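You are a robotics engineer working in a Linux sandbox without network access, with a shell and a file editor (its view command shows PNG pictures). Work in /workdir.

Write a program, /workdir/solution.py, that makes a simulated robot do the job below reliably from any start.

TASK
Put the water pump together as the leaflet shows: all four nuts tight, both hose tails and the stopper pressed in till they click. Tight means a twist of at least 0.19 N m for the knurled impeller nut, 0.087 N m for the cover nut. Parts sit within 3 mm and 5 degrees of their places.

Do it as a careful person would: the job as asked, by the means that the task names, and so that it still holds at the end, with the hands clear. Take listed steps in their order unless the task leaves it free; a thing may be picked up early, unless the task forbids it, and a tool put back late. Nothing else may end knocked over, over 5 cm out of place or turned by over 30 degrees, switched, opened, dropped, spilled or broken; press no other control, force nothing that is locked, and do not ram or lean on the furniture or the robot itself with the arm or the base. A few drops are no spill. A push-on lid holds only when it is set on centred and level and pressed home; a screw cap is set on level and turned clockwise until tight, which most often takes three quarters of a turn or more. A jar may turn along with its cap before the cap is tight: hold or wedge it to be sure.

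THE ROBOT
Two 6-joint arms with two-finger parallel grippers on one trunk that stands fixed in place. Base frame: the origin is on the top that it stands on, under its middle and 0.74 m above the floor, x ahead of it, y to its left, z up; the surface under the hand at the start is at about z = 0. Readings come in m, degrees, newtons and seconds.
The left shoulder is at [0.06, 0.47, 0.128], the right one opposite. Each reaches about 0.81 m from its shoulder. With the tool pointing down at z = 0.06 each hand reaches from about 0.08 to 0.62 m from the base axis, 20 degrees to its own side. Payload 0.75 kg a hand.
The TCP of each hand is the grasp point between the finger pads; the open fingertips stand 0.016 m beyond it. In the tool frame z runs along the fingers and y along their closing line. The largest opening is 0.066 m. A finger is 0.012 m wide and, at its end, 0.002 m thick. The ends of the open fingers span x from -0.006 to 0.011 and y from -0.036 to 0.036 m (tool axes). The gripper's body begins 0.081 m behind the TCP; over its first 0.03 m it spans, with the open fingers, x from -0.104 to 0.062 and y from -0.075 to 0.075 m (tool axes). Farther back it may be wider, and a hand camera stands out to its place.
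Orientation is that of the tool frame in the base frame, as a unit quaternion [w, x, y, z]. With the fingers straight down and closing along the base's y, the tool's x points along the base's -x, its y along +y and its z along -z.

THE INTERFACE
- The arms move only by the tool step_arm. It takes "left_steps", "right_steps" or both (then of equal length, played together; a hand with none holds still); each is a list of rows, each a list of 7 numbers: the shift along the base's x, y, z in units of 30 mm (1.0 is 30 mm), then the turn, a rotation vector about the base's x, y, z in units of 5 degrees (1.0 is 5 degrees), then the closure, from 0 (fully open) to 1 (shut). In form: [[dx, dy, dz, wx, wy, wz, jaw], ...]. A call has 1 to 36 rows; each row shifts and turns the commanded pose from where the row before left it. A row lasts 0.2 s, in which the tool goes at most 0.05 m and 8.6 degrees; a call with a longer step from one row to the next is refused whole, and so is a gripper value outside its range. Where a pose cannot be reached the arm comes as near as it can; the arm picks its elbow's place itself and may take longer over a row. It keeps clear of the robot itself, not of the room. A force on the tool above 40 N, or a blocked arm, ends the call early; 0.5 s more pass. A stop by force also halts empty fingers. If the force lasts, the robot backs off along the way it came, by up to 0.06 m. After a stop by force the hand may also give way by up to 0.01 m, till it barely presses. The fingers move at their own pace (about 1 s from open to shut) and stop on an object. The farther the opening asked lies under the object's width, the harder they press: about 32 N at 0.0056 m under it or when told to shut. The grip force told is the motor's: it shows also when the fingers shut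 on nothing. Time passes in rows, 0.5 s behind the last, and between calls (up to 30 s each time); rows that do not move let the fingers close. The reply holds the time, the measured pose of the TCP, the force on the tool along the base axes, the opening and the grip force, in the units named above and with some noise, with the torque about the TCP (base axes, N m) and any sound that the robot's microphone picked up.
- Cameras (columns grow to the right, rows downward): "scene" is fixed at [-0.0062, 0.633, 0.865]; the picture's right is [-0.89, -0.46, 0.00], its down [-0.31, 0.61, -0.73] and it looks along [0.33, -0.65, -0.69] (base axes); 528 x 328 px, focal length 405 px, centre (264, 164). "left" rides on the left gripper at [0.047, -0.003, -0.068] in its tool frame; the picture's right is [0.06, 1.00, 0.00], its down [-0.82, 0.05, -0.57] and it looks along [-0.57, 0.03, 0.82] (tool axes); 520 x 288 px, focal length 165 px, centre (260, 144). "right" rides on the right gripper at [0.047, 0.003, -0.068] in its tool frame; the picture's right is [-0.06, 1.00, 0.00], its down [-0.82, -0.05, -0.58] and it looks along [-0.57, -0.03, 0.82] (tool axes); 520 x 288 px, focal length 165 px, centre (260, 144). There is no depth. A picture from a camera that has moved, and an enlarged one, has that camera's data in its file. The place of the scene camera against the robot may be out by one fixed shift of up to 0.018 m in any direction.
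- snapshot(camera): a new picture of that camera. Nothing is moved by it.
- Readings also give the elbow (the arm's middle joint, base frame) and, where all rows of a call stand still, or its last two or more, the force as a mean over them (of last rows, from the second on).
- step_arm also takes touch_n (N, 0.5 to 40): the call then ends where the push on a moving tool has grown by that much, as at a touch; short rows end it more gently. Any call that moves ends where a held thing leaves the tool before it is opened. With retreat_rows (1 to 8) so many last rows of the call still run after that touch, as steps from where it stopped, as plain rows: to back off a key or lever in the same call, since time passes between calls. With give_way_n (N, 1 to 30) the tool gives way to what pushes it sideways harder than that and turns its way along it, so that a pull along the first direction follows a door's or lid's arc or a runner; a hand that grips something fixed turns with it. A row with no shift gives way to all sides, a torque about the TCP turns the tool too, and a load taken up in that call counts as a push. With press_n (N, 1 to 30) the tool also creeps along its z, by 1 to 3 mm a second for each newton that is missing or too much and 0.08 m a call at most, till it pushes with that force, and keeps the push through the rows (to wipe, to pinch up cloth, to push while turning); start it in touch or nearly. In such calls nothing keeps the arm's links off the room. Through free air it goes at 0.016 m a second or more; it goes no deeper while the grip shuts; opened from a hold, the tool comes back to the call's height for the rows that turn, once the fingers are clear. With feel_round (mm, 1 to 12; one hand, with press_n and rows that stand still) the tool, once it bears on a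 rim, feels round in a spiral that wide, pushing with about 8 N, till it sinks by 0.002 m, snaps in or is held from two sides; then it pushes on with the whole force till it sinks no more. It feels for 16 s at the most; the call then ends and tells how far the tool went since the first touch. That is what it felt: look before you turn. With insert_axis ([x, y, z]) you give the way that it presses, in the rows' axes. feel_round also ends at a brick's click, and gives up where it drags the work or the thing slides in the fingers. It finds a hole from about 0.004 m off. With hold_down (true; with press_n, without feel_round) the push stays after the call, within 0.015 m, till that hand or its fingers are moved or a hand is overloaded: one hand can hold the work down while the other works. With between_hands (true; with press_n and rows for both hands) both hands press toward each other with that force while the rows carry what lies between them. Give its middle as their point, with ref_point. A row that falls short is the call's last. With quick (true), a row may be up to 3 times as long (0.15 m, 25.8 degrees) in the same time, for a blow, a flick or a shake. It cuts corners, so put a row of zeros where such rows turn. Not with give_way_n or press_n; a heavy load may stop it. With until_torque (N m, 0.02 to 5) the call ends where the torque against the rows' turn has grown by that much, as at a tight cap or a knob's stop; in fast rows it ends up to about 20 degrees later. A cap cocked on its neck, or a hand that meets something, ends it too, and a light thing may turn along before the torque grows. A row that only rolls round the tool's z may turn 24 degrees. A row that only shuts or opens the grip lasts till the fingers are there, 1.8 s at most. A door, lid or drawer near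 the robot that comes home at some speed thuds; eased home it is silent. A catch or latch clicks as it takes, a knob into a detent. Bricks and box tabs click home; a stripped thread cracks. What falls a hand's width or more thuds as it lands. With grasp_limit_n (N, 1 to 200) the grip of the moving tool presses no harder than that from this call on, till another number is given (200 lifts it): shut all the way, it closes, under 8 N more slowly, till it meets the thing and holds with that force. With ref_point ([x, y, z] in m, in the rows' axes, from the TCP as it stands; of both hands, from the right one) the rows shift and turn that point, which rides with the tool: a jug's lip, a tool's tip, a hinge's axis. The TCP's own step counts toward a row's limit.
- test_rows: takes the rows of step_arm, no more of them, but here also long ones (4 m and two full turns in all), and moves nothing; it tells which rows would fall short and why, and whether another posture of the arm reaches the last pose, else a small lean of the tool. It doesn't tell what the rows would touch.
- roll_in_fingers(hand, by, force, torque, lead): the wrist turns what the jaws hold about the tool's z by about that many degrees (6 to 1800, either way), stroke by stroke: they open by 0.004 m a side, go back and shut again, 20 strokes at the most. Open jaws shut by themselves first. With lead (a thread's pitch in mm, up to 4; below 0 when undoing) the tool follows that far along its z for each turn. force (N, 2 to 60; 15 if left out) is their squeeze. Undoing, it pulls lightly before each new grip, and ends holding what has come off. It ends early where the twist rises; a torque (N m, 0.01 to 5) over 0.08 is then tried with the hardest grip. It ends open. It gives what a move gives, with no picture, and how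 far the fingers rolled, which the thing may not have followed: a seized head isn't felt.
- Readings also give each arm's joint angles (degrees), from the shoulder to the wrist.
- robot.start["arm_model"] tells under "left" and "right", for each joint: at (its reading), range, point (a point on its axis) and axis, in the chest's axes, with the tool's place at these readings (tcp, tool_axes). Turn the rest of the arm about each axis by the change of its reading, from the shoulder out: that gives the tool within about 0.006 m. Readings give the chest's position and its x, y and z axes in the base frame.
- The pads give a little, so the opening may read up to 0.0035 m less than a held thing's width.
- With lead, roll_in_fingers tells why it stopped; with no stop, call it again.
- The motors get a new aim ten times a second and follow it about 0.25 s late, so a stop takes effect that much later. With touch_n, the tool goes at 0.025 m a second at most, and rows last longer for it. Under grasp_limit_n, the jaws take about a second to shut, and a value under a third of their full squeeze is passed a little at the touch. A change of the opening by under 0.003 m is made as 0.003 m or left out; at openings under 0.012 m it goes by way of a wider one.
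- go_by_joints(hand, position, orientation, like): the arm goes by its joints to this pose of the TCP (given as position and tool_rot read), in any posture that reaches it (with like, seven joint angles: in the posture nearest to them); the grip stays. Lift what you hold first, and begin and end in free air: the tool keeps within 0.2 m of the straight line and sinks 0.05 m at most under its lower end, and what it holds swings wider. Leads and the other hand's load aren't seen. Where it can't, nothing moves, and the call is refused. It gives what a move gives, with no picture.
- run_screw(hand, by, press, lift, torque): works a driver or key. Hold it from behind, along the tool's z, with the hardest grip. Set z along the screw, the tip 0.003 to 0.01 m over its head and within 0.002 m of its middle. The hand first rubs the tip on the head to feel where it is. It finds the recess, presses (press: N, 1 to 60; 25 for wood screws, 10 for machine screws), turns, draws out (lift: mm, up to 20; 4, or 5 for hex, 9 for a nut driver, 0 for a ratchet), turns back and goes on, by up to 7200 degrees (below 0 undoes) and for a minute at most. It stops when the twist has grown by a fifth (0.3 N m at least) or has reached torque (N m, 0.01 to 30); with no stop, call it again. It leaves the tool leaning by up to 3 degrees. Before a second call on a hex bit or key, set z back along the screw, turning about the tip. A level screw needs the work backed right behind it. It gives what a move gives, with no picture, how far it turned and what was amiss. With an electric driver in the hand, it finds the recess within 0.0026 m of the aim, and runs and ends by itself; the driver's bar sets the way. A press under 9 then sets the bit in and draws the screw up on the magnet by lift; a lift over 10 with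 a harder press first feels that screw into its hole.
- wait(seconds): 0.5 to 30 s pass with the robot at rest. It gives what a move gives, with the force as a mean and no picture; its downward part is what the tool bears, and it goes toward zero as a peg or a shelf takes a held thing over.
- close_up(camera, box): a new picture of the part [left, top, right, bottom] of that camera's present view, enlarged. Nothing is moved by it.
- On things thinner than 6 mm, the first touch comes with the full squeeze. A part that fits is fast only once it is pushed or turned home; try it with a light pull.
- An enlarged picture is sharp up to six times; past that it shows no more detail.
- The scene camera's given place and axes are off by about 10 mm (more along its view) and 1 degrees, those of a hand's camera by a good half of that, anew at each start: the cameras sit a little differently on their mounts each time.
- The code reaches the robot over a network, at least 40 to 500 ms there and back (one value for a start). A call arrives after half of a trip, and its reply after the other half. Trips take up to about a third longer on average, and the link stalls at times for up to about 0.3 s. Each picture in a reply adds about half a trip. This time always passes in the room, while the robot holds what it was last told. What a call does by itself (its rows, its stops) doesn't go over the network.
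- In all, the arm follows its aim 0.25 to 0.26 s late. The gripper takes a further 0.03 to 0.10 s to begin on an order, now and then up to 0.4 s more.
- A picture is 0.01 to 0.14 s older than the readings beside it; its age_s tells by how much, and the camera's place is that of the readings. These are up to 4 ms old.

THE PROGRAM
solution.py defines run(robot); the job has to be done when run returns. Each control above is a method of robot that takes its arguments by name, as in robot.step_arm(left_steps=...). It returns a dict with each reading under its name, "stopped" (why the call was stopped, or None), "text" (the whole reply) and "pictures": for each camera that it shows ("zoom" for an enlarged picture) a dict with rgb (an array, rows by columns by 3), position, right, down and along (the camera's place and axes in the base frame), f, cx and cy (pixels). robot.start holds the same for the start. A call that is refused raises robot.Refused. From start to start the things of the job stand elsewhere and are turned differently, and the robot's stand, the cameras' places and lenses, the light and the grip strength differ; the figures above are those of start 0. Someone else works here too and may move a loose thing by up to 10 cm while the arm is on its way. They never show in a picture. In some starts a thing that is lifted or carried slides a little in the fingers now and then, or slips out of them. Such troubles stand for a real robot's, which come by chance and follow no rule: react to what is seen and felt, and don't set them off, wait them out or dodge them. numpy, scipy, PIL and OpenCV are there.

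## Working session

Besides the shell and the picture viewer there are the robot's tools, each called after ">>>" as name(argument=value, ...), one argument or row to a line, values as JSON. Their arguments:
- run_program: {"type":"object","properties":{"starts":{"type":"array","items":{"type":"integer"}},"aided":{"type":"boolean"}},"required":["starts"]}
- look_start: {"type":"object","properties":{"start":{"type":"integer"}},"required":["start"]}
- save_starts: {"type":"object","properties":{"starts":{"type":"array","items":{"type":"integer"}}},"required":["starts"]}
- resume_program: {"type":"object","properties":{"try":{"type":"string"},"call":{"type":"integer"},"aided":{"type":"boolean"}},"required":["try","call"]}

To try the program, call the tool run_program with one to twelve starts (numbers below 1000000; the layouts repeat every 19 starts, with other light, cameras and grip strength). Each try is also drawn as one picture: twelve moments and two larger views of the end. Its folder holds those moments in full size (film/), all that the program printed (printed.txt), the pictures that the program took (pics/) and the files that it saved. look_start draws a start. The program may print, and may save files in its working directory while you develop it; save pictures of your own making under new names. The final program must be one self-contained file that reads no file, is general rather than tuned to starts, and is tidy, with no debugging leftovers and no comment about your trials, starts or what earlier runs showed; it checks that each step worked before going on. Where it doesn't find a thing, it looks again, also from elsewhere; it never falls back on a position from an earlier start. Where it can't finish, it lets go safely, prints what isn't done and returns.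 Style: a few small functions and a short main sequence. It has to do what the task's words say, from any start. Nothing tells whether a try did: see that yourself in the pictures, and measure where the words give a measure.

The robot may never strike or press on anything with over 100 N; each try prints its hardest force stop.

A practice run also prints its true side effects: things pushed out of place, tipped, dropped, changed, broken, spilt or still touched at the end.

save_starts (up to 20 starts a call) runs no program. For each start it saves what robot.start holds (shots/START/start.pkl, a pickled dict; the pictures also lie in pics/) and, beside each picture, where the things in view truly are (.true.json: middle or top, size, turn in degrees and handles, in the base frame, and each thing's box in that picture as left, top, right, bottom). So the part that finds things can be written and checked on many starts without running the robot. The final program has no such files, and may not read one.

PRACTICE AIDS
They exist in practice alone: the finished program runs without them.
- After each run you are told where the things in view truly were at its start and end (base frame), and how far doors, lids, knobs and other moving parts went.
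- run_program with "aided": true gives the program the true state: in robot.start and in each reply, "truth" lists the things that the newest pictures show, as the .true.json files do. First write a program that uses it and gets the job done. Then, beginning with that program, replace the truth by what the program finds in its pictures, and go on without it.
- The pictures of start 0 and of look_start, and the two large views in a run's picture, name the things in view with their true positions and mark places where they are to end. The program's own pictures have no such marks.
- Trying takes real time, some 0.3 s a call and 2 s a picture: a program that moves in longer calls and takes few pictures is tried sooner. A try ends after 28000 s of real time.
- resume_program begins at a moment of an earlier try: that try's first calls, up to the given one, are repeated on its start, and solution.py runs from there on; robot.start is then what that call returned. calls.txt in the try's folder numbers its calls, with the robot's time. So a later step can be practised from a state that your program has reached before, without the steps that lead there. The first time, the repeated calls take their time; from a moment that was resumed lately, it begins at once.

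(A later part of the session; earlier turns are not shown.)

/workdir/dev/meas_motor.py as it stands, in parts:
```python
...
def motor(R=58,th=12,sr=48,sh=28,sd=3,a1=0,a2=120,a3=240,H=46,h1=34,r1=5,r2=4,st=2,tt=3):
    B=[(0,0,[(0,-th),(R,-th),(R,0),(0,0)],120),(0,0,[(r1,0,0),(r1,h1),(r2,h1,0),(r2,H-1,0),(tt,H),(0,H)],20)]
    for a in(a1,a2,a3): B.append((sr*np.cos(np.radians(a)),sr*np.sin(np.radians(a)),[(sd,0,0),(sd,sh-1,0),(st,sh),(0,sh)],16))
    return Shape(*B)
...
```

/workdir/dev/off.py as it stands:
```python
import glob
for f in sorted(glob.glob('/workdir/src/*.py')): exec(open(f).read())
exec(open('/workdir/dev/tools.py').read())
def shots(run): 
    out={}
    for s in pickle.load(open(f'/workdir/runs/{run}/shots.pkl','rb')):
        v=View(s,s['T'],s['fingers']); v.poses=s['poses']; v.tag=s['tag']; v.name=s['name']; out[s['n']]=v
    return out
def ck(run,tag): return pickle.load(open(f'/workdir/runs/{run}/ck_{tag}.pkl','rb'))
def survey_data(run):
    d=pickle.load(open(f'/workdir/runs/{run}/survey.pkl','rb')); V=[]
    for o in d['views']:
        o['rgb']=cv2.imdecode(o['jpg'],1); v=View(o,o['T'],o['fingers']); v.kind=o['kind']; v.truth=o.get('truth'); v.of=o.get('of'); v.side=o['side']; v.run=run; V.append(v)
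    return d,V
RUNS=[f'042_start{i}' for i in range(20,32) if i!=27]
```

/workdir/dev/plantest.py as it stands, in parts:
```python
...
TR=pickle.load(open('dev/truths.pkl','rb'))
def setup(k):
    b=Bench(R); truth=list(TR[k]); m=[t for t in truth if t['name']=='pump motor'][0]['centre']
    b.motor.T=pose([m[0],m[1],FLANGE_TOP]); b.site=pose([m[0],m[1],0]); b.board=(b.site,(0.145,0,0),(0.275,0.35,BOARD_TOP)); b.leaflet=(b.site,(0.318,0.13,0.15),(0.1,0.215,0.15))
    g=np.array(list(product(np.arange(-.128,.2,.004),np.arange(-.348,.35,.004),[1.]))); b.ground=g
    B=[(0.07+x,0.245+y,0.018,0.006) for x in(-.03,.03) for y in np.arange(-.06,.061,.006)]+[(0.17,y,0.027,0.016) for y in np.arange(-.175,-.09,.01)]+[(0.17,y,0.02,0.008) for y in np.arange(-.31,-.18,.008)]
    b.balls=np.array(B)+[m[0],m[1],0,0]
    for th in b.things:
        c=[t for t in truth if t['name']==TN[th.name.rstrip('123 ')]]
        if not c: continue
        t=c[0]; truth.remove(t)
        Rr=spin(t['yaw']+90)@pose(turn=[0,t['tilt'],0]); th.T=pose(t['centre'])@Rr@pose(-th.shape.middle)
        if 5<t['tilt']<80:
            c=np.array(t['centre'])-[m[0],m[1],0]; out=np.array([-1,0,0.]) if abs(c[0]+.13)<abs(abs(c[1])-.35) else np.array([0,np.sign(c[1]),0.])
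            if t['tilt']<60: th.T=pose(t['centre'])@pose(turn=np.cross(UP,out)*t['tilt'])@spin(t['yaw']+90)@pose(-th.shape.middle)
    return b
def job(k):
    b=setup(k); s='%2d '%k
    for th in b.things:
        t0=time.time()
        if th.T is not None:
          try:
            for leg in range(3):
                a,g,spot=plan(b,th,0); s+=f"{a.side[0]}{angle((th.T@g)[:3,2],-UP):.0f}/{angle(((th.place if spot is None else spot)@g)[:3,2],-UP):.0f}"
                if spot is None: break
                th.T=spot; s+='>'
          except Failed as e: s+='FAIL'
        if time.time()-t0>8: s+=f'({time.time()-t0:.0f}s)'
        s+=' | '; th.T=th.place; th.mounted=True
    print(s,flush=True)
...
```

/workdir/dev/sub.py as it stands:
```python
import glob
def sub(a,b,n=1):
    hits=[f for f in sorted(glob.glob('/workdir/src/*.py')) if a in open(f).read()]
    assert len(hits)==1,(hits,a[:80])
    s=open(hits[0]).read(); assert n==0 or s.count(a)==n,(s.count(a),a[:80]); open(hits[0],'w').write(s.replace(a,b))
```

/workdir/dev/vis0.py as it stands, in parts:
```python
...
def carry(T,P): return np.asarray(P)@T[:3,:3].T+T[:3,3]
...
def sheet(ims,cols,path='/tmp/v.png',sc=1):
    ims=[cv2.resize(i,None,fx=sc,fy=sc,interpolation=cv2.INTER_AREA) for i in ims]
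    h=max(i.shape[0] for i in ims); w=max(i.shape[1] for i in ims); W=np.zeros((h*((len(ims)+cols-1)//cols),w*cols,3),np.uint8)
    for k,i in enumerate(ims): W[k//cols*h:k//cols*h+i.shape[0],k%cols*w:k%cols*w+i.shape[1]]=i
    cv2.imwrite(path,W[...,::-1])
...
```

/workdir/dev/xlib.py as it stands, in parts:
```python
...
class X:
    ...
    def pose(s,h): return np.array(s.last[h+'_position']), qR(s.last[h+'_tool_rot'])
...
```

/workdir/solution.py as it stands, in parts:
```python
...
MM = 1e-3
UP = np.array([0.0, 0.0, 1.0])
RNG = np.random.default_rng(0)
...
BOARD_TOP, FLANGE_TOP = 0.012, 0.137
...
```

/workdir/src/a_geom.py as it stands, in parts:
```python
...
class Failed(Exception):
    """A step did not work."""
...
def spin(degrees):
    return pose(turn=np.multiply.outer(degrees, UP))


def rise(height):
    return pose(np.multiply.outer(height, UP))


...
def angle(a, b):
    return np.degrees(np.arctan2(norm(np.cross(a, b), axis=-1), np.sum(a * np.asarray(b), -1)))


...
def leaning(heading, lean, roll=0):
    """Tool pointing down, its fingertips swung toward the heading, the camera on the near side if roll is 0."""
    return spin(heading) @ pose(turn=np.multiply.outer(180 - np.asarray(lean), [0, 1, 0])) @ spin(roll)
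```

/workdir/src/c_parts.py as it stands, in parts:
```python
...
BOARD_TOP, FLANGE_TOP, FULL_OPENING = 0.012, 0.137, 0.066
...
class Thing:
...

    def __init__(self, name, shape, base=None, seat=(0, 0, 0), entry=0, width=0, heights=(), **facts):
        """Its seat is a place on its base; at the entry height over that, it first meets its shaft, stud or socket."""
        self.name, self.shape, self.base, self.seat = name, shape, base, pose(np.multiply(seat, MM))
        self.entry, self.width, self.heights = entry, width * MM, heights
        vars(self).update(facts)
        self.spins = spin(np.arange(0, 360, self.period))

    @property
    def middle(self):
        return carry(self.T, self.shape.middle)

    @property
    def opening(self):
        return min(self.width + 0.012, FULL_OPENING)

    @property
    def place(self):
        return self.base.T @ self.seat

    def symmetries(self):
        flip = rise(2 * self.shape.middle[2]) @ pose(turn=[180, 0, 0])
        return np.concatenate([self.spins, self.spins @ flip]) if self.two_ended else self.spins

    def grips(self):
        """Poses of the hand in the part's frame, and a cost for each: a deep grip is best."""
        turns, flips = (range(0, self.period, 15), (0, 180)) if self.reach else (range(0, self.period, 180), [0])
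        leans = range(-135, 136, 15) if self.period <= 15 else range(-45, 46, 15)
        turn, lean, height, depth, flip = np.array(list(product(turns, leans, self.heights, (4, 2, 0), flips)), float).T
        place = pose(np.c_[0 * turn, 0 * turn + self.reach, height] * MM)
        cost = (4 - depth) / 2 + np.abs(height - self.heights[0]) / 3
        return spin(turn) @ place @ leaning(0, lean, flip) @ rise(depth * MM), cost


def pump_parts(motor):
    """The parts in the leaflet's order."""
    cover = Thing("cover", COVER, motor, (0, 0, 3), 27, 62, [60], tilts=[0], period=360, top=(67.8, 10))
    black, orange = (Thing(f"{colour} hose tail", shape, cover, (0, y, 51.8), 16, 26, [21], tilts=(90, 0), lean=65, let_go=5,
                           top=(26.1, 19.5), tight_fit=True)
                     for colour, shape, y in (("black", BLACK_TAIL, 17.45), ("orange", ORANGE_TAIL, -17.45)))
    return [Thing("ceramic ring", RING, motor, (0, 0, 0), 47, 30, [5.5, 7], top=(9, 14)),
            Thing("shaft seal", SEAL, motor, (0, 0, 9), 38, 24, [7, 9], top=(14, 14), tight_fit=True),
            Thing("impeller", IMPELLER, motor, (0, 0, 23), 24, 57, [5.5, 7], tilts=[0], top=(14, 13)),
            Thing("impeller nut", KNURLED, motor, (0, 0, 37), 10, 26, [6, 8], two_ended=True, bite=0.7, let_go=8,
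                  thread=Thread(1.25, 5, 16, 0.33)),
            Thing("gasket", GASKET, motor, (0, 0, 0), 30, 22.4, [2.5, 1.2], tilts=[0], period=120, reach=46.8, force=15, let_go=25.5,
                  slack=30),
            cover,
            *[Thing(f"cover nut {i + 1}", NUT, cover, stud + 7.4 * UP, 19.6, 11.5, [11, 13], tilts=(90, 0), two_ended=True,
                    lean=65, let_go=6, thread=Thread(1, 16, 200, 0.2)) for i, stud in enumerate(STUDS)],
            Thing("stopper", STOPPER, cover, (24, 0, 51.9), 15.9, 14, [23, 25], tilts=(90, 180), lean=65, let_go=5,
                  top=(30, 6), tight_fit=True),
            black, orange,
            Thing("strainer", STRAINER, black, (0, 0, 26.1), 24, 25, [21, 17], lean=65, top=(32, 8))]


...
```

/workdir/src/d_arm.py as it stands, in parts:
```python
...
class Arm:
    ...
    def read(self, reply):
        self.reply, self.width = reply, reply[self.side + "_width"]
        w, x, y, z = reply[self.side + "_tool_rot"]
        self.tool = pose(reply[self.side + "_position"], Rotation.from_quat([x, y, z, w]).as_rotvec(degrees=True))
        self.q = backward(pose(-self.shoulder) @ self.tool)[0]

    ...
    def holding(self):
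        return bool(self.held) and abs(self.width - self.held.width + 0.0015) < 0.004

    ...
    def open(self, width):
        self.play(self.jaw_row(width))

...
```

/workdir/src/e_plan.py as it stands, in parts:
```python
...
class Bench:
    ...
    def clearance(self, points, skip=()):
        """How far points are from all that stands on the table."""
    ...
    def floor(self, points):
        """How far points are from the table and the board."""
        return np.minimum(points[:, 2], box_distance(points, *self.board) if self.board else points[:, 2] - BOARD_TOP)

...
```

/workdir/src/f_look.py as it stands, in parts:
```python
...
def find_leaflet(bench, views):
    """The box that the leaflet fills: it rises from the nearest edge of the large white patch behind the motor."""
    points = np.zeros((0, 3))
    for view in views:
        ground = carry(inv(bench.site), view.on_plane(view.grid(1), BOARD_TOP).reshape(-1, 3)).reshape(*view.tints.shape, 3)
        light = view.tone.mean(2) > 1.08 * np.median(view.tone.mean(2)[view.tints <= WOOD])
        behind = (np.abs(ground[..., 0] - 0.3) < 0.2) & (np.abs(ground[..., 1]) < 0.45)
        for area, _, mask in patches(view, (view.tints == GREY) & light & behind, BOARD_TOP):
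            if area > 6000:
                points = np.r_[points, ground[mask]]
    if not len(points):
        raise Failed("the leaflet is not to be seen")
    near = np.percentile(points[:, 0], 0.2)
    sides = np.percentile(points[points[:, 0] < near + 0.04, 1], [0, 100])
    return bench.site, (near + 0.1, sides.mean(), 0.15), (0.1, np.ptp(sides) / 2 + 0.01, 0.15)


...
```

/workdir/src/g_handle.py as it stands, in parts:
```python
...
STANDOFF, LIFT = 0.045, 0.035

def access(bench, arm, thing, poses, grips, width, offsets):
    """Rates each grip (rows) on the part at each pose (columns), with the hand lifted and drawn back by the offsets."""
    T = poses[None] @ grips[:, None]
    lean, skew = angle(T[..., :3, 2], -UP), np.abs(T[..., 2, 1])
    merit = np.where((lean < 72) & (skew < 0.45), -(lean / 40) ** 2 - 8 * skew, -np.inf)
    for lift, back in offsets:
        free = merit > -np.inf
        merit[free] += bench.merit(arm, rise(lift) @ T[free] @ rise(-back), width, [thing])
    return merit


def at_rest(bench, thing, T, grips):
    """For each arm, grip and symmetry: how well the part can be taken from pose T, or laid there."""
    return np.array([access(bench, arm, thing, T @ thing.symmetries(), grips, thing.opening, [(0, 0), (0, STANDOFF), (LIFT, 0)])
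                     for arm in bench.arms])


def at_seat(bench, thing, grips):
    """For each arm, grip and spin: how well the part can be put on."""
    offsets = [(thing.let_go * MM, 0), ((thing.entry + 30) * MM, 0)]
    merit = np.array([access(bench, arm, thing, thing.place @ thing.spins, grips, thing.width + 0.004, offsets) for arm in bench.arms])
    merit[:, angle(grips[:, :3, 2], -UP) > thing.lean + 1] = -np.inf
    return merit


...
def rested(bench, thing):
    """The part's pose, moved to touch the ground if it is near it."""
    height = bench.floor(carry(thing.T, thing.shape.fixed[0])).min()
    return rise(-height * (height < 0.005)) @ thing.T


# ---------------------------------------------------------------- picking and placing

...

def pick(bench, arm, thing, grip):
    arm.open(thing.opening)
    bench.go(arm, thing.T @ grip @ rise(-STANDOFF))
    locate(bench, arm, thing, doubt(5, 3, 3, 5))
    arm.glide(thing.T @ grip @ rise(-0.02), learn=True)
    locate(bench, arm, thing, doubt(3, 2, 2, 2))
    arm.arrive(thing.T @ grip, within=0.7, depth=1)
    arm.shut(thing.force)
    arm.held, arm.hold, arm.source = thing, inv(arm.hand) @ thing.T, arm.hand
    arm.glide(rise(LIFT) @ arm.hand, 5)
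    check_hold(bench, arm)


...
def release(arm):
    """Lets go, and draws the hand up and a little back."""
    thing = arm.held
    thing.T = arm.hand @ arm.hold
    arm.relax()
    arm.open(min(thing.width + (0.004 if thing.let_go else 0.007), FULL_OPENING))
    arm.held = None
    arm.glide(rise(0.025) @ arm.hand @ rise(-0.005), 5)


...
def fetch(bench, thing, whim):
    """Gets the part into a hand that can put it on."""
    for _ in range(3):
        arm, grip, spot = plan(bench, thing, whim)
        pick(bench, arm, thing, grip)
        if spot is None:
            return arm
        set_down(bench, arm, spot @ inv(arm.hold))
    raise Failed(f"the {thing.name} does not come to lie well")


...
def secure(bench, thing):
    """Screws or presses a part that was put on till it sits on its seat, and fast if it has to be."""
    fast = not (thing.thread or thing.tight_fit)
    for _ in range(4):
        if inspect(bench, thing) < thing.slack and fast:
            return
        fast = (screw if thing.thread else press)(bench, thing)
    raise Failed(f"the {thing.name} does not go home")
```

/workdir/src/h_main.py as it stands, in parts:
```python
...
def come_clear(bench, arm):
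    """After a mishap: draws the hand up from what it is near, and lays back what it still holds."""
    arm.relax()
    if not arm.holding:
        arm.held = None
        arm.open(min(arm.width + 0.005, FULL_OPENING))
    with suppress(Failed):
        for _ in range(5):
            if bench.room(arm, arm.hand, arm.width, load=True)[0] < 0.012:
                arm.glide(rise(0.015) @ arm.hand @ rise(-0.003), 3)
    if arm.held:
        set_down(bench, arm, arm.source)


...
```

```bash
cd /workdir && cat > dev/plan2.py <<'EOF'
exec(open('dev/plantest.py').read().split('def job')[0])
def job(k):
    b=setup(k); s='%2d %s\n'%(k,b.motor.T[:2,3])
    for th in b.things:
        if th.lean>40 or (k==7 and th.name=='impeller nut'):
            g,c=th.grips(); lean=np.round(np.degrees(np.arctan2(g[:,0,2],-g[:,2,2]))).astype(int)
            th.lean=95
            m=at_seat(b,th,g).max(2)
            s+='   %-16s'%th.name+' ; '.join(a.side[0]+' '+' '.join('%d:%.0f'%(l,-m[i][lean==l].max()) for l in sorted(set(lean)) if m[i][lean==l].max()>-np.inf) for i,a in enumerate(b.arms))+'\n'
        th.T=th.place; th.mounted=True
    return s
if __name__=='__main__':
    cv2.setNumThreads(1)
    from multiprocessing import Pool
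    print(''.join(Pool(2).map(job,[0,4,5,7,8,9],1)))
    b=setup(4)
    for th in b.things[6:7]+b.things[9:11]+b.things[12:]:
      for t in b.things: t.T=None
      for r in (0.3,0.4,0.5):
        g,c=th.grips(); lean=np.round(np.degrees(np.arctan2(g[:,0,2],-g[:,2,2]))).astype(int); M=[]
        for yaw in range(0,360,20):
            rest=pose(turn=[0,90,0])@pose(-th.shape.middle); T=pose([0.06+r*.6,-.47+r*.8*(1 if r<.45 else 0.5),BOARD_TOP-carry(rest,th.shape.fixed[0])[:,2].min()])@spin(yaw)@rest
            b.balls=np.zeros((0,4))
            M.append(at_rest(b,th,T,g)[1].max(1))
        M=np.array(M); print(th.name,r,' '.join('%d:%d'%(l,(M[:,lean==l].max(1)>-np.inf).sum()) for l in sorted(set(lean)) if abs(l)<95))
EOF
OMP_NUM_THREADS=1 timeout 560 python3 dev/plan2.py 2>&1 | tail -70
```

```text
 0 [ 0.33 -0.15]
   cover nut 1     l  ; r -60:4 -45:3 -30:2 -15:2 0:1 15:2 30:3 45:3 60:4
   cover nut 2     l -60:3 -45:3 -30:3 30:2 45:2 60:3 ; r -60:3 -45:2 -30:2 -15:2 0:1 15:2 30:2 45:2 60:3
   cover nut 3     l  ; r -60:3 -45:2 -30:2 -15:2 0:3 15:1 30:2 45:2 60:3
   stopper         l -60:3 60:3 ; r -60:3 -45:2 -30:1 -15:1 0:1 15:1 30:1 45:2 60:3
   black hose tail l -60:3 -45:3 45:3 60:3 ; r -60:3 -45:2 -30:1 -15:1 0:1 15:1 30:1 45:2 60:3
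   orange hose taill  ; r -60:3 -45:2 -30:1 -15:1 0:1 15:1 30:1 45:2 60:3
   strainer        l -60:3 -45:10 60:3 ; r -60:3 -45:2 -30:2 -15:1 0:2 15:1 30:1 45:2 60:3
 4 [0.33 0.  ]
   cover nut 1     l -60:4 -45:3 45:3 60:4 ; r -60:4 -45:3 45:3 60:4
   cover nut 2     l -60:3 -45:2 -30:2 -15:2 0:6 15:1 30:2 45:2 60:3 ; r -60:4 -45:3 45:3 60:4
   cover nut 3     l -60:4 -45:3 45:3 60:4 ; r -60:3 -45:2 -30:2 -15:2 0:6 15:1 30:2 45:2 60:3
   stopper         l -60:3 -45:2 -30:2 30:1 45:2 60:3 ; r -60:3 -45:2 -30:2 30:1 45:2 60:3
   black hose tail l -60:3 -45:2 -30:2 -15:2 15:2 30:1 45:2 60:3 ; r -60:3 -45:2 -30:2 30:2 45:2 60:3
   orange hose taill -60:4 -45:3 30:4 60:4 ; r -60:3 -45:2 -30:2 -15:2 15:2 30:1 45:2 60:3
   strainer        l -60:3 -45:2 -30:2 -15:5 30:2 45:2 60:3 ; r -60:3 -45:2 -30:2 30:2 45:2 60:3
 5 [0.33 0.05]
   cover nut 1     l -60:4 -45:3 -30:3 30:3 45:3 60:4 ; r -60:4 -45:9 60:4
   cover nut 2     l -60:3 -45:2 -30:2 -15:2 0:5 15:1 30:2 45:2 60:3 ; r -60:4 60:4
   cover nut 3     l -60:3 -45:3 -30:2 30:3 45:3 60:3 ; r -60:3 -45:2 -30:2 -15:2 15:1 30:2 45:2 60:3
   stopper         l -60:3 -45:2 -30:1 -15:1 15:1 30:1 45:2 60:3 ; r -60:3 -45:2 -30:3 30:2 45:2 60:3
   black hose tail l -60:3 -45:2 -30:1 -15:1 0:2 15:1 30:1 45:2 60:3 ; r -60:3 -45:2 -30:3 30:3 45:2 60:3
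   orange hose taill -60:4 -45:3 -30:3 -15:2 15:2 30:4 45:3 60:4 ; r -60:3 -45:2 -30:2 30:2 45:2 60:3
   strainer        l -60:3 -45:2 -30:2 -15:1 15:1 30:1 45:2 60:3 ; r -60:3 -45:2 45:2 60:3
 7 [0.23 0.  ]
   impeller nut    l -60:3 -45:2 -30:1 -15:1 0:2 15:1 30:1 45:2 60:3 ; r -60:3 -45:2 -30:1 -15:1 0:1 15:1 30:1 45:2 60:3
   cover nut 1     l -60:3 -45:3 -30:2 -15:3 0:4 30:2 45:3 60:3 ; r -60:3 -45:3 -30:2 -15:3 0:4 30:2 45:3 60:3
   cover nut 2     l -60:3 -45:2 -30:2 -15:2 0:3 15:1 30:2 45:2 60:3 ; r 
   cover nut 3     l  ; r -60:3 -45:2 -30:2 -15:2 0:3 15:1 30:2 45:2 60:3
   stopper         l -60:3 -45:2 -30:1 -15:1 15:1 30:1 45:2 60:3 ; r -60:3 -45:2 -30:1 -15:1 15:1 30:1 45:2 60:3
   black hose tail l -60:3 -45:2 -30:1 -15:1 0:2 15:1 30:1 45:2 60:3 ; r -60:3 -45:2 -30:2 -15:2 15:2 30:2 45:2 60:3
   orange hose taill -45:3 -15:2 15:2 30:3 45:6 ; r -60:3 -45:2 -30:2 -15:2 0:3 15:1 30:1 45:2 60:3
   strainer        l -60:3 -45:2 -30:2 -15:1 15:1 30:1 45:2 60:3 ; r -60:4 -45:3 -30:2 -15:3 15:2 30:2 45:2 60:4
 8 [0.28 0.  ]
   cover nut 1     l -60:3 -45:3 -30:3 30:3 45:3 60:3 ; r -60:3 -45:3 -30:3 30:3 45:3 60:3
   cover nut 2     l -60:3 -45:2 -30:2 -15:2 0:4 15:1 30:2 45:2 60:3 ; r -60:4 -45:3 45:3 60:4
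   cover nut 3     l -60:4 -45:3 45:3 60:4 ; r -60:3 -45:2 -30:2 -15:2 0:4 15:1 30:2 45:2 60:3
   stopper         l -60:3 -45:2 -30:1 -15:2 15:2 30:1 45:2 60:3 ; r -60:3 -45:2 -30:1 -15:2 15:2 30:1 45:2 60:3
   black hose tail l -60:3 -45:2 -30:1 -15:1 15:1 30:1 45:2 60:3 ; r -60:3 -45:2 -30:2 -15:3 15:2 30:2 45:2 60:3
   orange hose taill -60:4 -45:3 -15:3 15:3 30:4 60:4 ; r -60:3 -45:2 -30:2 -15:2 15:1 30:1 45:2 60:3
   strainer        l -60:3 -45:2 -30:2 -15:2 15:2 30:1 45:2 60:3 ; r -60:3 -45:2 -30:2 30:2 45:2 60:3
 9 [0.33 0.15]
   cover nut 1     l -60:4 -45:3 -30:2 -15:2 0:1 15:2 30:3 45:3 60:4 ; r 
   cover nut 2     l -60:3 -45:2 -30:2 -15:2 0:3 15:1 30:2 45:2 60:3 ; r 
   cover nut 3     l -60:3 -45:2 -30:2 -15:2 0:1 15:2 30:2 45:2 60:3 ; r -60:3 -45:3 -30:3 30:2 45:2 60:3
   stopper         l -60:3 -45:2 -30:1 -15:1 0:1 15:1 30:1 45:2 60:3 ; r -60:3 60:3
   black hose tail l -60:3 -45:2 -30:1 -15:1 0:1 15:1 30:1 45:2 60:3 ; r -60:4 60:4
   orange hose taill -60:4 -45:3 -30:2 -15:2 0:1 15:1 30:2 45:3 60:4 ; r -60:3 -45:3 45:3 60:3
   strainer        l -60:3 -45:2 -30:1 -15:1 0:2 15:1 30:1 45:2 60:3 ; r -60:4 60:4

cover nut 1 0.3 -90:18 -75:18 -60:18 -45:18 -30:0 -15:0 0:0 15:0 30:0 45:18 60:18 75:18 90:18
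cover nut 1 0.4 -90:18 -75:18 -60:18 -45:16 -30:0 -15:0 0:0 15:0 30:0 45:16 60:18 75:16 90:18
cover nut 1 0.5 -90:18 -75:18 -60:18 -45:16 -30:0 -15:0 0:0 15:0 30:0 45:18 60:18 75:18 90:18
stopper 0.3 -90:18 -75:18 -60:18 -45:15 -30:0 -15:0 0:0 15:0 30:0 45:16 60:18 75:18 90:18
stopper 0.4 -90:18 -75:15 -60:12 -45:10 -30:0 -15:0 0:0 15:0 30:0 45:10 60:13 75:13 90:16
stopper 0.5 -90:18 -75:18 -60:18 -45:15 -30:0 -15:0 0:0 15:0 30:0 45:16 60:18 75:18 90:18
black hose tail 0.3 -90:18 -75:18 -60:18 -45:17 -30:4 -15:0 0:0 15:0 30:0 45:16 60:18 75:18 90:18
black hose tail 0.4 -90:16 -75:16 -60:12 -45:11 -30:0 -15:0 0:0 15:0 30:0 45:12 60:13 75:15 90:17
black hose tail 0.5 -90:18 -75:18 -60:18 -45:18 -30:0 -15:0 0:0 15:0 30:0 45:18 60:18 75:18 90:18
strainer 0.3 -90:18 -75:18 -60:18 -45:16 -30:4 -15:0 0:0 15:0 30:0 45:16 60:18 75:18 90:18
strainer 0.4 -90:17 -75:15 -60:12 -45:11 -30:0 -15:0 0:0 15:0 30:0 45:12 60:13 75:14 90:17
strainer 0.5 -90:18 -75:18 -60:18 -45:17 -30:2 -15:0 0:0 15:0 30:0 45:18 60:18 75:18 90:18
```

```bash
cd /workdir && cat > dev/plan3.py <<'EOF'
exec(open('dev/plantest.py').read().split('def job')[0])
for k in TR:
    m=[t for t in TR[k] if t['name']=='pump motor'][0]['centre']
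    for t in TR[k]:
        if 'leaflet' in t['name']: print(k,np.array(t['centre'])-[m[0],m[1],0],{a:b for a,b in t.items() if a not in('box','name')})
d,V=survey_data(RUNS[0])
print({t['name']:t for v in V if v.truth for t in v.truth if 'leaf' in t['name'] or 'rest' in t['name']})
for k,name in [(2,'stopper'),(0,'cover nut 3'),(5,'black hose tail'),(5,'orange hose tail'),(4,'cover nut 1'),(4,'orange hose tail'),(8,'strainer'),(7,'impeller nut'),(7,'cover nut 2'),(14,'cover nut 2'),(14,'orange hose tail'),(9,'cover nut 3'),(9,'stopper'),(9,'strainer'),(17,'cover nut 3'),(17,'orange hose tail'),(16,'cover nut 2')]:
    b=setup(k)
    for th in b.things:
        if th.name==name: break
        th.T=th.place; th.mounted=True
    g,c=th.grips(); a=at_rest(b,th,rested(b,th),g).max(); L=b.leaflet; b.leaflet=None
    print(k,name,(th.middle-b.site[:3,3])*1e3,round(a,1),'no leaflet',round(at_rest(b,th,rested(b,th),g).max(),1))
ims=[v.rgb for r in RUNS[:3] for v in survey_data(r)[1] if v.kind=='first']
sheet(ims,2)
EOF
OMP_NUM_THREADS=1 timeout 560 python3 dev/plan3.py 2>&1 | tail -40
```

```text
1 [0.31 0.13 0.14] {'centre': [0.644, 0.18, 0.145], 'size': [0.42, 0.193, 0.265], 'yaw': -90.0, 'tilt': 0, 'foot_top_z': [0.012, 0.277]}
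4 [0.31 0.13 0.14] {'centre': [0.644, 0.13, 0.145], 'size': [0.42, 0.193, 0.265], 'yaw': -90.0, 'tilt': 0, 'foot_top_z': [0.012, 0.277]}
6 [0.31 0.13 0.14] {'centre': [0.594, 0.13, 0.145], 'size': [0.42, 0.193, 0.265], 'yaw': -90.0, 'tilt': 0, 'foot_top_z': [0.012, 0.277]}
8 [0.31 0.13 0.14] {'centre': [0.594, 0.13, 0.145], 'size': [0.42, 0.193, 0.265], 'yaw': -90.0, 'tilt': 0, 'foot_top_z': [0.012, 0.277]}
12 [0.31 0.13 0.14] {'centre': [0.594, 0.08, 0.145], 'size': [0.42, 0.193, 0.265], 'yaw': -90.0, 'tilt': 0, 'foot_top_z': [0.012, 0.277]}
14 [0.31 0.13 0.14] {'centre': [0.594, 0.18, 0.145], 'size': [0.42, 0.193, 0.265], 'yaw': -90.0, 'tilt': 0, 'foot_top_z': [0.012, 0.277]}
{'gasket rest': {'name': 'gasket rest', 'centre': [0.4, 0.295, 0.018], 'size': [0.13, 0.07, 0.012], 'yaw': -90.0, 'tilt': 0, 'foot_top_z': [0.012, 0.024]}, 'pump leaflet': {'name': 'pump leaflet', 'centre': [0.644, 0.18, 0.145], 'size': [0.42, 0.193, 0.265], 'yaw': -90.0, 'tilt': 0, 'foot_top_z': [0.012, 0.277]}}
2 stopper [-145.   18.    7.] -inf no leaflet -inf
0 cover nut 3 [165.  17.  17.] -inf no leaflet -2.0
5 black hose tail [160. 118.  26.] -inf no leaflet -1.6
5 orange hose tail [118.   8.  26.] -inf no leaflet -inf
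4 cover nut 1 [147. -10.  17.] -inf no leaflet -3.2
4 orange hose tail [-103.   28.   26.] -inf no leaflet -inf
8 strainer [-157.   28.   12.] -4.1 no leaflet -4.1
7 impeller nut [169. -41.  18.] -inf no leaflet -1.6
7 cover nut 2 [-141. -102.    5.] -inf no leaflet -inf
14 cover nut 2 [152. -14.  17.] -inf no leaflet -2.4
14 orange hose tail [155.  33.  26.] -inf no leaflet -1.8
9 cover nut 3 [91.  6. 17.] -inf no leaflet -inf
9 stopper [-96. -17.  19.] -inf no leaflet -inf
9 strainer [131.  -4.  28.] -inf no leaflet -1.7
17 cover nut 3 [157. -28.  17.] -inf no leaflet -2.3
17 orange hose tail [112.   7.  26.] -inf no leaflet -2.3
16 cover nut 2 [135. -55.  17.] -inf no leaflet -3.1
```

View /tmp/v.png

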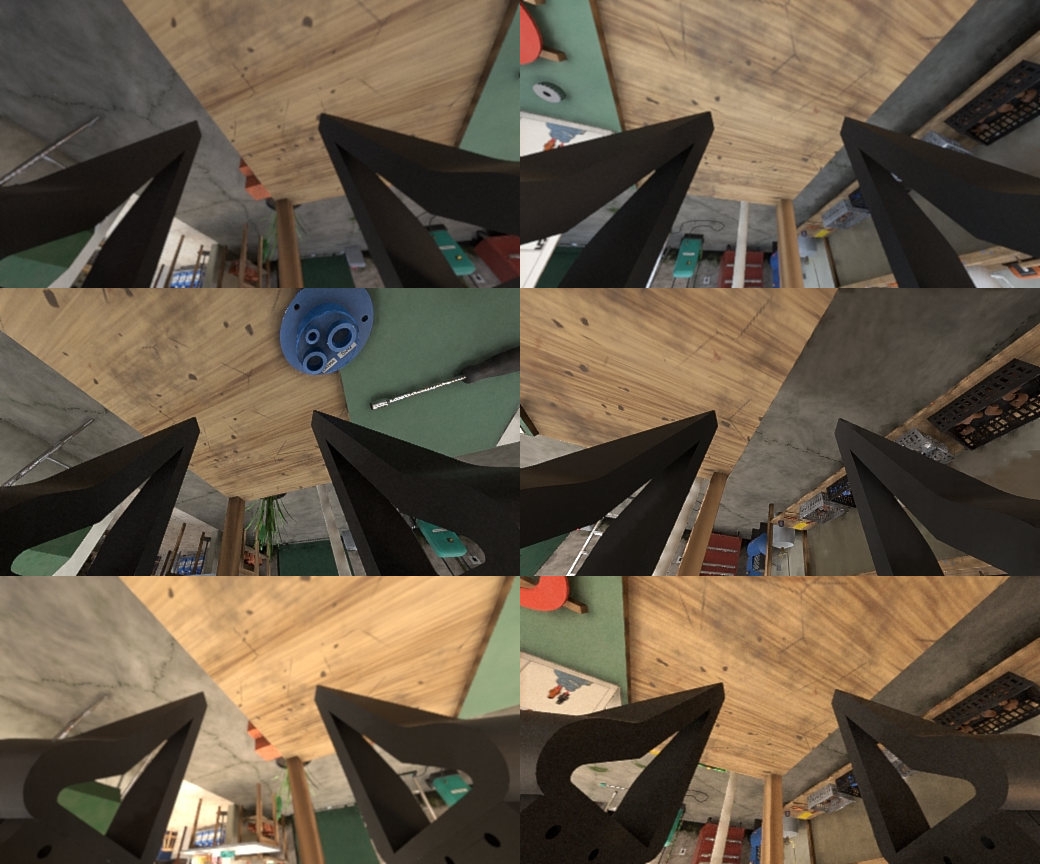

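```bash
cd /workdir && python3 - <<'EOF'
exec(open('dev/sub.py').read())
sub('''    """The box that the leaflet fills: it rises from the nearest edge of the large white patch behind the motor."""''','''    """The box that the leaflet fills: it leans back from the nearest edge of the large white patch behind the motor."""''')
sub('''    return bench.site, (near + 0.1, sides.mean(), 0.15), (0.1, np.ptp(sides) / 2 + 0.01, 0.15)''','''    return bench.site @ pose([near, sides.mean(), BOARD_TOP], [0, 24, 0]), (0.1, 0, 0.15), (0.1, np.ptp(sides) / 2 + 0.01, 0.16)''')
sub('''    @property
    def opening(self):
        return min(self.width + 0.012, FULL_OPENING)

''','')
s=open('src/c_parts.py').read()
a=s.index('    def grips(self):'); b=s.index('def pump_parts')
s=s[:a]+'''    def grips(self):
        """Poses of the hand in the part's frame, and a cost for each. A deep grip is best; one by the ends is for need."""
        turns, flips = (range(0, self.period, 15), (0, 180)) if self.reach else (range(0, self.period, 180), [0])
        leans = range(-135, 136, 15) if self.period <= 15 else range(-45, 46, 15)
        turn, lean, height, depth, flip = np.array(list(product(turns, leans, self.heights, (4, 2, 0), flips)), float).T
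        grips = spin(turn) @ pose(np.c_[0 * turn, 0 * turn + self.reach, height] * MM) @ leaning(0, lean, flip) @ rise(depth * MM)
        cost = (4 - depth) / 2 + np.abs(height - self.heights[0]) / 3
        if 90 not in self.tilts:
            return grips, cost
        return np.r_[grips, pose(self.shape.middle, [90, 0, 0]) @ rise(np.array([3, 1.5, 0]) * MM)], np.r_[cost, 2, 3, 4]

    def span(self, grips):
        """The part's width between the fingers in these grips."""
        return np.where(np.abs(grips[..., 2, 1]) > 0.7, 2 * self.shape.middle[2], self.width)


'''+s[b:]
open('src/c_parts.py','w').write(s)
sub('abs(self.width - self.held.width + 0.0015) < 0.004','abs(self.width - self.held.span(inv(self.hold)) + 0.0015) < 0.004')
s=open('src/g_handle.py').read()
a=s.index('def access('); b=s.index('# ---------------------------------------------------------------- picking and placing')
s=s[:a]+'''def access(bench, thing, poses, grips, gape, offsets):
    """Rates each arm and grip on the part at each pose, with the hand lifted and drawn back by each of the offsets."""
    T, widths = poses[None] @ grips[:, None], np.minimum(thing.span(grips) + gape, FULL_OPENING)
    lean, skew = angle(T[..., :3, 2], -UP), np.abs(T[..., 2, 1])
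    merits = np.array([np.where((lean < 72) & (skew < 0.45), -(lean / 40) ** 2 - 8 * skew, -np.inf)] * 2)
    for (arm, merit), (lift, back), width in product(zip(bench.arms, merits), offsets, set(widths)):
        free = (merit > -np.inf) & (widths == width)[:, None]
        merit[free] += bench.merit(arm, rise(lift) @ T[free] @ rise(-back), width, [thing])
    return merits


def at_rest(bench, thing, T, grips, gape):
    """For each arm, grip and symmetry: how well the part can be taken from pose T, or laid there."""
    height = bench.floor(carry(T, thing.shape.fixed[0])).min()
    poses = rise(-height * (height < 0.005)) @ T @ thing.symmetries()
    return access(bench, thing, poses, grips, gape, [(0, 0), (0, STANDOFF), (LIFT, 0)])


def at_seat(bench, thing, grips):
    """For each arm, grip and spin: how well the part can be put on."""
    merits = access(bench, thing, thing.place @ thing.spins, grips, 0.004, [(thing.let_go * MM, 0), ((thing.entry + 30) * MM, 0)])
    lean = angle(grips[:, :3, 2], -UP)[:, None]
    return merits - np.where(lean > thing.lean + 1, np.inf, (lean / 45) ** 3)


def free_spots(bench, thing):
    """Chance poses in which the part may rest on a free piece of the board."""
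    _, middle, half = bench.board
    inside = (np.abs(bench.ground - middle) < np.subtract(half, thing.shape.radius))[:, :2].all(1)
    places = carry(bench.site, RNG.permutation(bench.ground[inside & (bench.ground[:, 2] > 0)])[:3000] * [1, 1, 0])
    for place in places[bench.clearance(places + 0.018 * UP, [thing]) > min(thing.shape.radius + 0.02, 0.066)][:120]:
        T = spin(RNG.uniform(0, 360)) @ pose(turn=[0, RNG.choice(thing.tilts), 0]) @ pose(-thing.shape.middle)
        yield pose(place + (BOARD_TOP - carry(T, thing.shape.fixed[0])[:, 2].min()) * UP) @ T


def plan(bench, thing, whim):
    """The arm, grip and opening to take the part with; also a pose to lay it in, if that is the better way to its seat."""
    grips, cost = thing.grips()
    cost, seats = cost + whim * RNG.normal(size=len(cost)), at_seat(bench, thing, grips)
    for gape in (0.012, 0.008, 0.005):
        take = at_rest(bench, thing, thing.T, grips, gape)
        if take.max() > -9:
            break
    takes, gives = take.max(2) - cost, seats.max(2)
    options, useful = [((takes + gives).max(), takes + gives, None)], np.maximum(takes, gives).max(0) > -np.inf
    for T in free_spots(bench, thing):
        if options[0][0] > -14 or sum(option[0] > -25 for option in options) > 15:
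            break
        there = np.full(take.shape, -np.inf)
        there[:, useful] = at_rest(bench, thing, T, grips[useful], 0.012)
        first, second = takes + there.max(2), max((there.max(2) - cost + gives).max(), -40)
        unsteady = abs(angle(T[:3, 2], UP) - thing.tilts[0]) > 1
        options.append((second + first.max() / 3 - 4 * unsteady, first, T @ thing.symmetries()[there.argmax(2)]))
    best, merit, spots = max(options, key=lambda option: option[0])
    if best == -np.inf:
        raise Failed(f"no hand can take the {thing.name}")
    which = np.unravel_index(merit.argmax(), merit.shape)
    thing.T, thing.seat = thing.T @ thing.symmetries()[take[which].argmax()], thing.seat @ thing.spins[seats[which].argmax()]
    return bench.arms[which[0]], grips[which[1]], thing.span(grips[which[1]]) + gape, None if spots is None else spots[which]


'''+s[b:]
open('src/g_handle.py','w').write(s)
sub('''def pick(bench, arm, thing, grip):
    arm.open(thing.opening)''','''def pick(bench, arm, thing, grip, opening):
    arm.open(opening)''')
sub('''        arm, grip, spot = plan(bench, thing, whim)
        pick(bench, arm, thing, grip)''','''        arm, grip, opening, spot = plan(bench, thing, whim)
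        pick(bench, arm, thing, grip, opening)''')
sub('''    for _ in range(3):
        arm, grip,''','''    for _ in range(4):
        arm, grip,''')
sub('arm.open(min(thing.width + (0.004 if thing.let_go else 0.007), FULL_OPENING))','arm.open(thing.span(inv(arm.hold)) + (0.004 if thing.let_go else 0.007))')
sub('arm.open(min(arm.width + 0.005, FULL_OPENING))','arm.open(arm.width + 0.005)')
s=open('dev/plantest.py').read()
s=s.replace("b.leaflet=(b.site,(0.318,0.13,0.15),(0.1,0.215,0.15))","b.leaflet=(b.site@pose([.218,.13,BOARD_TOP],[0,24,0]),(0.1,0,0.15),(0.1,0.22,0.16))")
s=s.replace("a,g,spot=plan(b,th,0); s+=f\"{a.side[0]}","a,g,op,spot=plan(b,th,0); s+=f\"{'E'*int(abs(g[2,1])>.7)}{'n'*int(op-th.span(g)<.01)}{a.side[0]}").replace('range(3):','range(4):')
open('dev/plantest.py','w').write(s)
EOF
OMP_NUM_THREADS=1 timeout 560 python3 dev/plantest.py 2>&1 | sort -n | tail -30
```

```text
 0 r15/15 | r15/15 | r15/15 | r0/0 | r30/30 | r0/0 | r0/0>r45/45 | r45/45 | r0/0>r45/45(14s) | r45/45 | r45/45 | r15/0>r45/45 | r15/15 | 
 1 l0/0 | l15/15 | l15/15 | l15/15 | l0/0 | r0/0>l30/30 | r30/60 | r30/60 |  | Er0/0>r45/45 | l33/60 | r30/60 | l30/30 | 
 2 r15/15 | r15/15 | r30/30 | r0/0 | r30/30 | r10/0 | r30/60 | l30/60 |  | Er45/0>r45/45 | r41/30 | r30/60 | r30/60 | 
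 3 l15/15 | l0/0 | l15/15 | l15/15 | l0/0 | r0/0>l30/30 | l30/60 | l45/45 | r45/45 | r30/60 | l45/45 | l33/60 | l15/15 | 
 4 l12/15 | l15/15 | l8/15 | l15/15 | l0/0 | r30/30 | l45/45 | r45/45 | r45/45 | r15/15>r45/45 | r33/60 | Er30/0>r45/45 | l30/30 | 
 5 l15/15 | l30/30 | l10/30 | l15/15 | l0/0 | r11/0>l30/30 | r30/60 | r30/60 | r45/45 | r45/45 | l30/60 | FAIL(18s) | l15/15 | 
 6 l15/15 | l15/15 | l4/15 | l45/45>l15/15(24s) | l0/0 | r30/30 | l45/45 | r45/45 | r45/45 | r15/15>r45/45(10s) | r33/60 | El30/0>l30/60(24s) | l30/30 | 
 7 l0/0 | l15/15 | l15/15 | r15/15 | l0/0 | r15/15 | r45/45 | nr21/15>r45/45>l15/15(97s) | r45/45 | r45/45 | r15/15>r45/45(13s) | r45/45 | l30/60 | 
 8 l37/15 | l15/15 | l15/15 | l15/15 | l0/0 | r28/30 | r45/45 | r45/45 |  | r0/0>r45/45 | r15/0>r45/45 | r45/45 | l15/0>l45/45(16s) | 
 9 l0/0 | l20/15 | l0/0 | l30/30 | l0/0 | r10/0>l15/15 | l45/45 | r45/45>l15/15(11s) | FAIL(49s) | nl47/45>l45/45 | r30/60 | r30/60 | l15/15 | 
10 r0/0 | l30/30 | l30/30 | r15/15 | l15/15 | r15/15 | l30/60 | l30/60 | r45/45 | r45/45 | r45/45 | r30/60 | l30/30 | 
11 r15/15 | l15/15 | l8/15 | r15/15 | l0/0 | r30/30 | r45/45 | r15/0>r45/45(10s) | r15/0>r45/45(13s) | r30/60 | r30/60 | r30/60 | l15/15 | 
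12 l15/15 | r30/30 | l10/30 | l45/45>r15/15(22s) | l0/0 | r15/15 | r30/60 | r45/45 |  | r45/45 | l21/15>l45/45(9s) |  | l30/30 | 
13 r15/15 | l0/0 | l0/0 | l15/15 | l0/0 | r0/0>l15/15 | r30/60 | r30/60 | r45/45 | r45/45 | Er15/0>r45/45(11s) | r45/45 | l15/15 | 
14 l15/15 | l0/0 | l10/30 | l15/15 | l0/0 | r0/0>l30/30 | r45/45 | l30/60 | l45/45 | r30/60 | l45/45 | l33/60 | l15/15 | 
15 l30/30 | l30/30 | l30/30 | l30/30 | l15/15 | r15/15 | r45/45 |  |  | r30/60 | r46/30 | l45/45>l30/60(24s) | r30/30 | 
16 l0/0 | l15/15 | l9/15 | l15/15 | l0/0 | r11/0>l30/30 | l45/45 | r30/60 | r45/45 | r0/0>r45/45 | l15/15>l45/45(10s) | r33/60 | l28/60 | 
17 r15/15 | l22/15 | l15/15 | l15/15 | l0/0 | r30/30 | l45/45 | l45/45 | r30/60 | r45/45 | r30/60 | l45/45>r45/45(15s) | r30/30 | 
18 l15/15 | l15/15 | l15/15 | FAIL(19s) | l0/0 | r30/30 | Er0/0>r45/45(22s) | r45/45 |  | r45/45 | r30/60 | l30/60 | r30/30 | 
```

```bash
cd /workdir && cat > dev/plan3.py <<'EOF'
exec(open('dev/plantest.py').read().split('def job')[0])
for k,name in [(5,'orange hose tail'),(9,'cover nut 3'),(18,'impeller nut'),(7,'cover nut 2'),(9,'stopper')]:
    b=setup(k)
    for th in b.things:
        if th.name==name: break
        th.T=th.place; th.mounted=True
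    g,c=th.grips(); f=lambda T=th.T,gape=0.012: round(at_rest(b,th,T,g,gape).max(),1)
    print(k,name,(th.middle-b.site[:3,3])*1e3,f(),f(gape=.005))
    for o in b.things:
        if o is not th and not o.mounted and o.T is not None and norm(o.middle-th.middle)<.09:
            T=o.T; d=(o.middle-th.middle)*1e3; o.T=None; print('   without',o.name,d,f()); o.T=T
    print('   slew',[(a,f(pose(th.middle)@spin(a)@pose(-th.middle)@th.T)) for a in(-30,-15,15,30)])
EOF
OMP_NUM_THREADS=1 timeout 560 python3 dev/plan3.py 2>&1 | sed 's/np.float64//g' | tail -40; ls runs/*/film.png | head -3; ls runs/*/*.png | grep -v film.png | wc -l
```

```text
5 orange hose tail [118.   8.  26.] -inf -inf
   without strainer [-3. 46.  2.] -4.7
   slew [(-30, (-2.8)), (-15, (-3.5)), (15, (-inf)), (30, (-inf))]
9 cover nut 3 [91.  6. 17.] -inf -inf
   without strainer [ 40. -10.  11.] -inf
   slew [(-30, (-3.8)), (-15, (-4.1)), (15, (-inf)), (30, (-inf))]
18 impeller nut [-138.  -21.   12.] -inf -inf
   slew [(-30, (-2.4)), (-15, (-3.9)), (15, (-inf)), (30, (-inf))]
7 cover nut 2 [-141. -102.    5.] -inf -5.1
   without black hose tail [ 73. -11.  21.] -inf
   slew [(-30, (-2.9)), (-15, (-inf)), (15, (-1.8)), (30, (-2.2))]
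9 stopper [-96. -17.  19.] -inf -9.3
   slew [(-30, (-3.8)), (-15, (-inf)), (15, (-5.7)), (30, (-3.2))]
runs/003_start0/film.png
runs/004_start0/film.png
runs/005_start0/film.png
371
```

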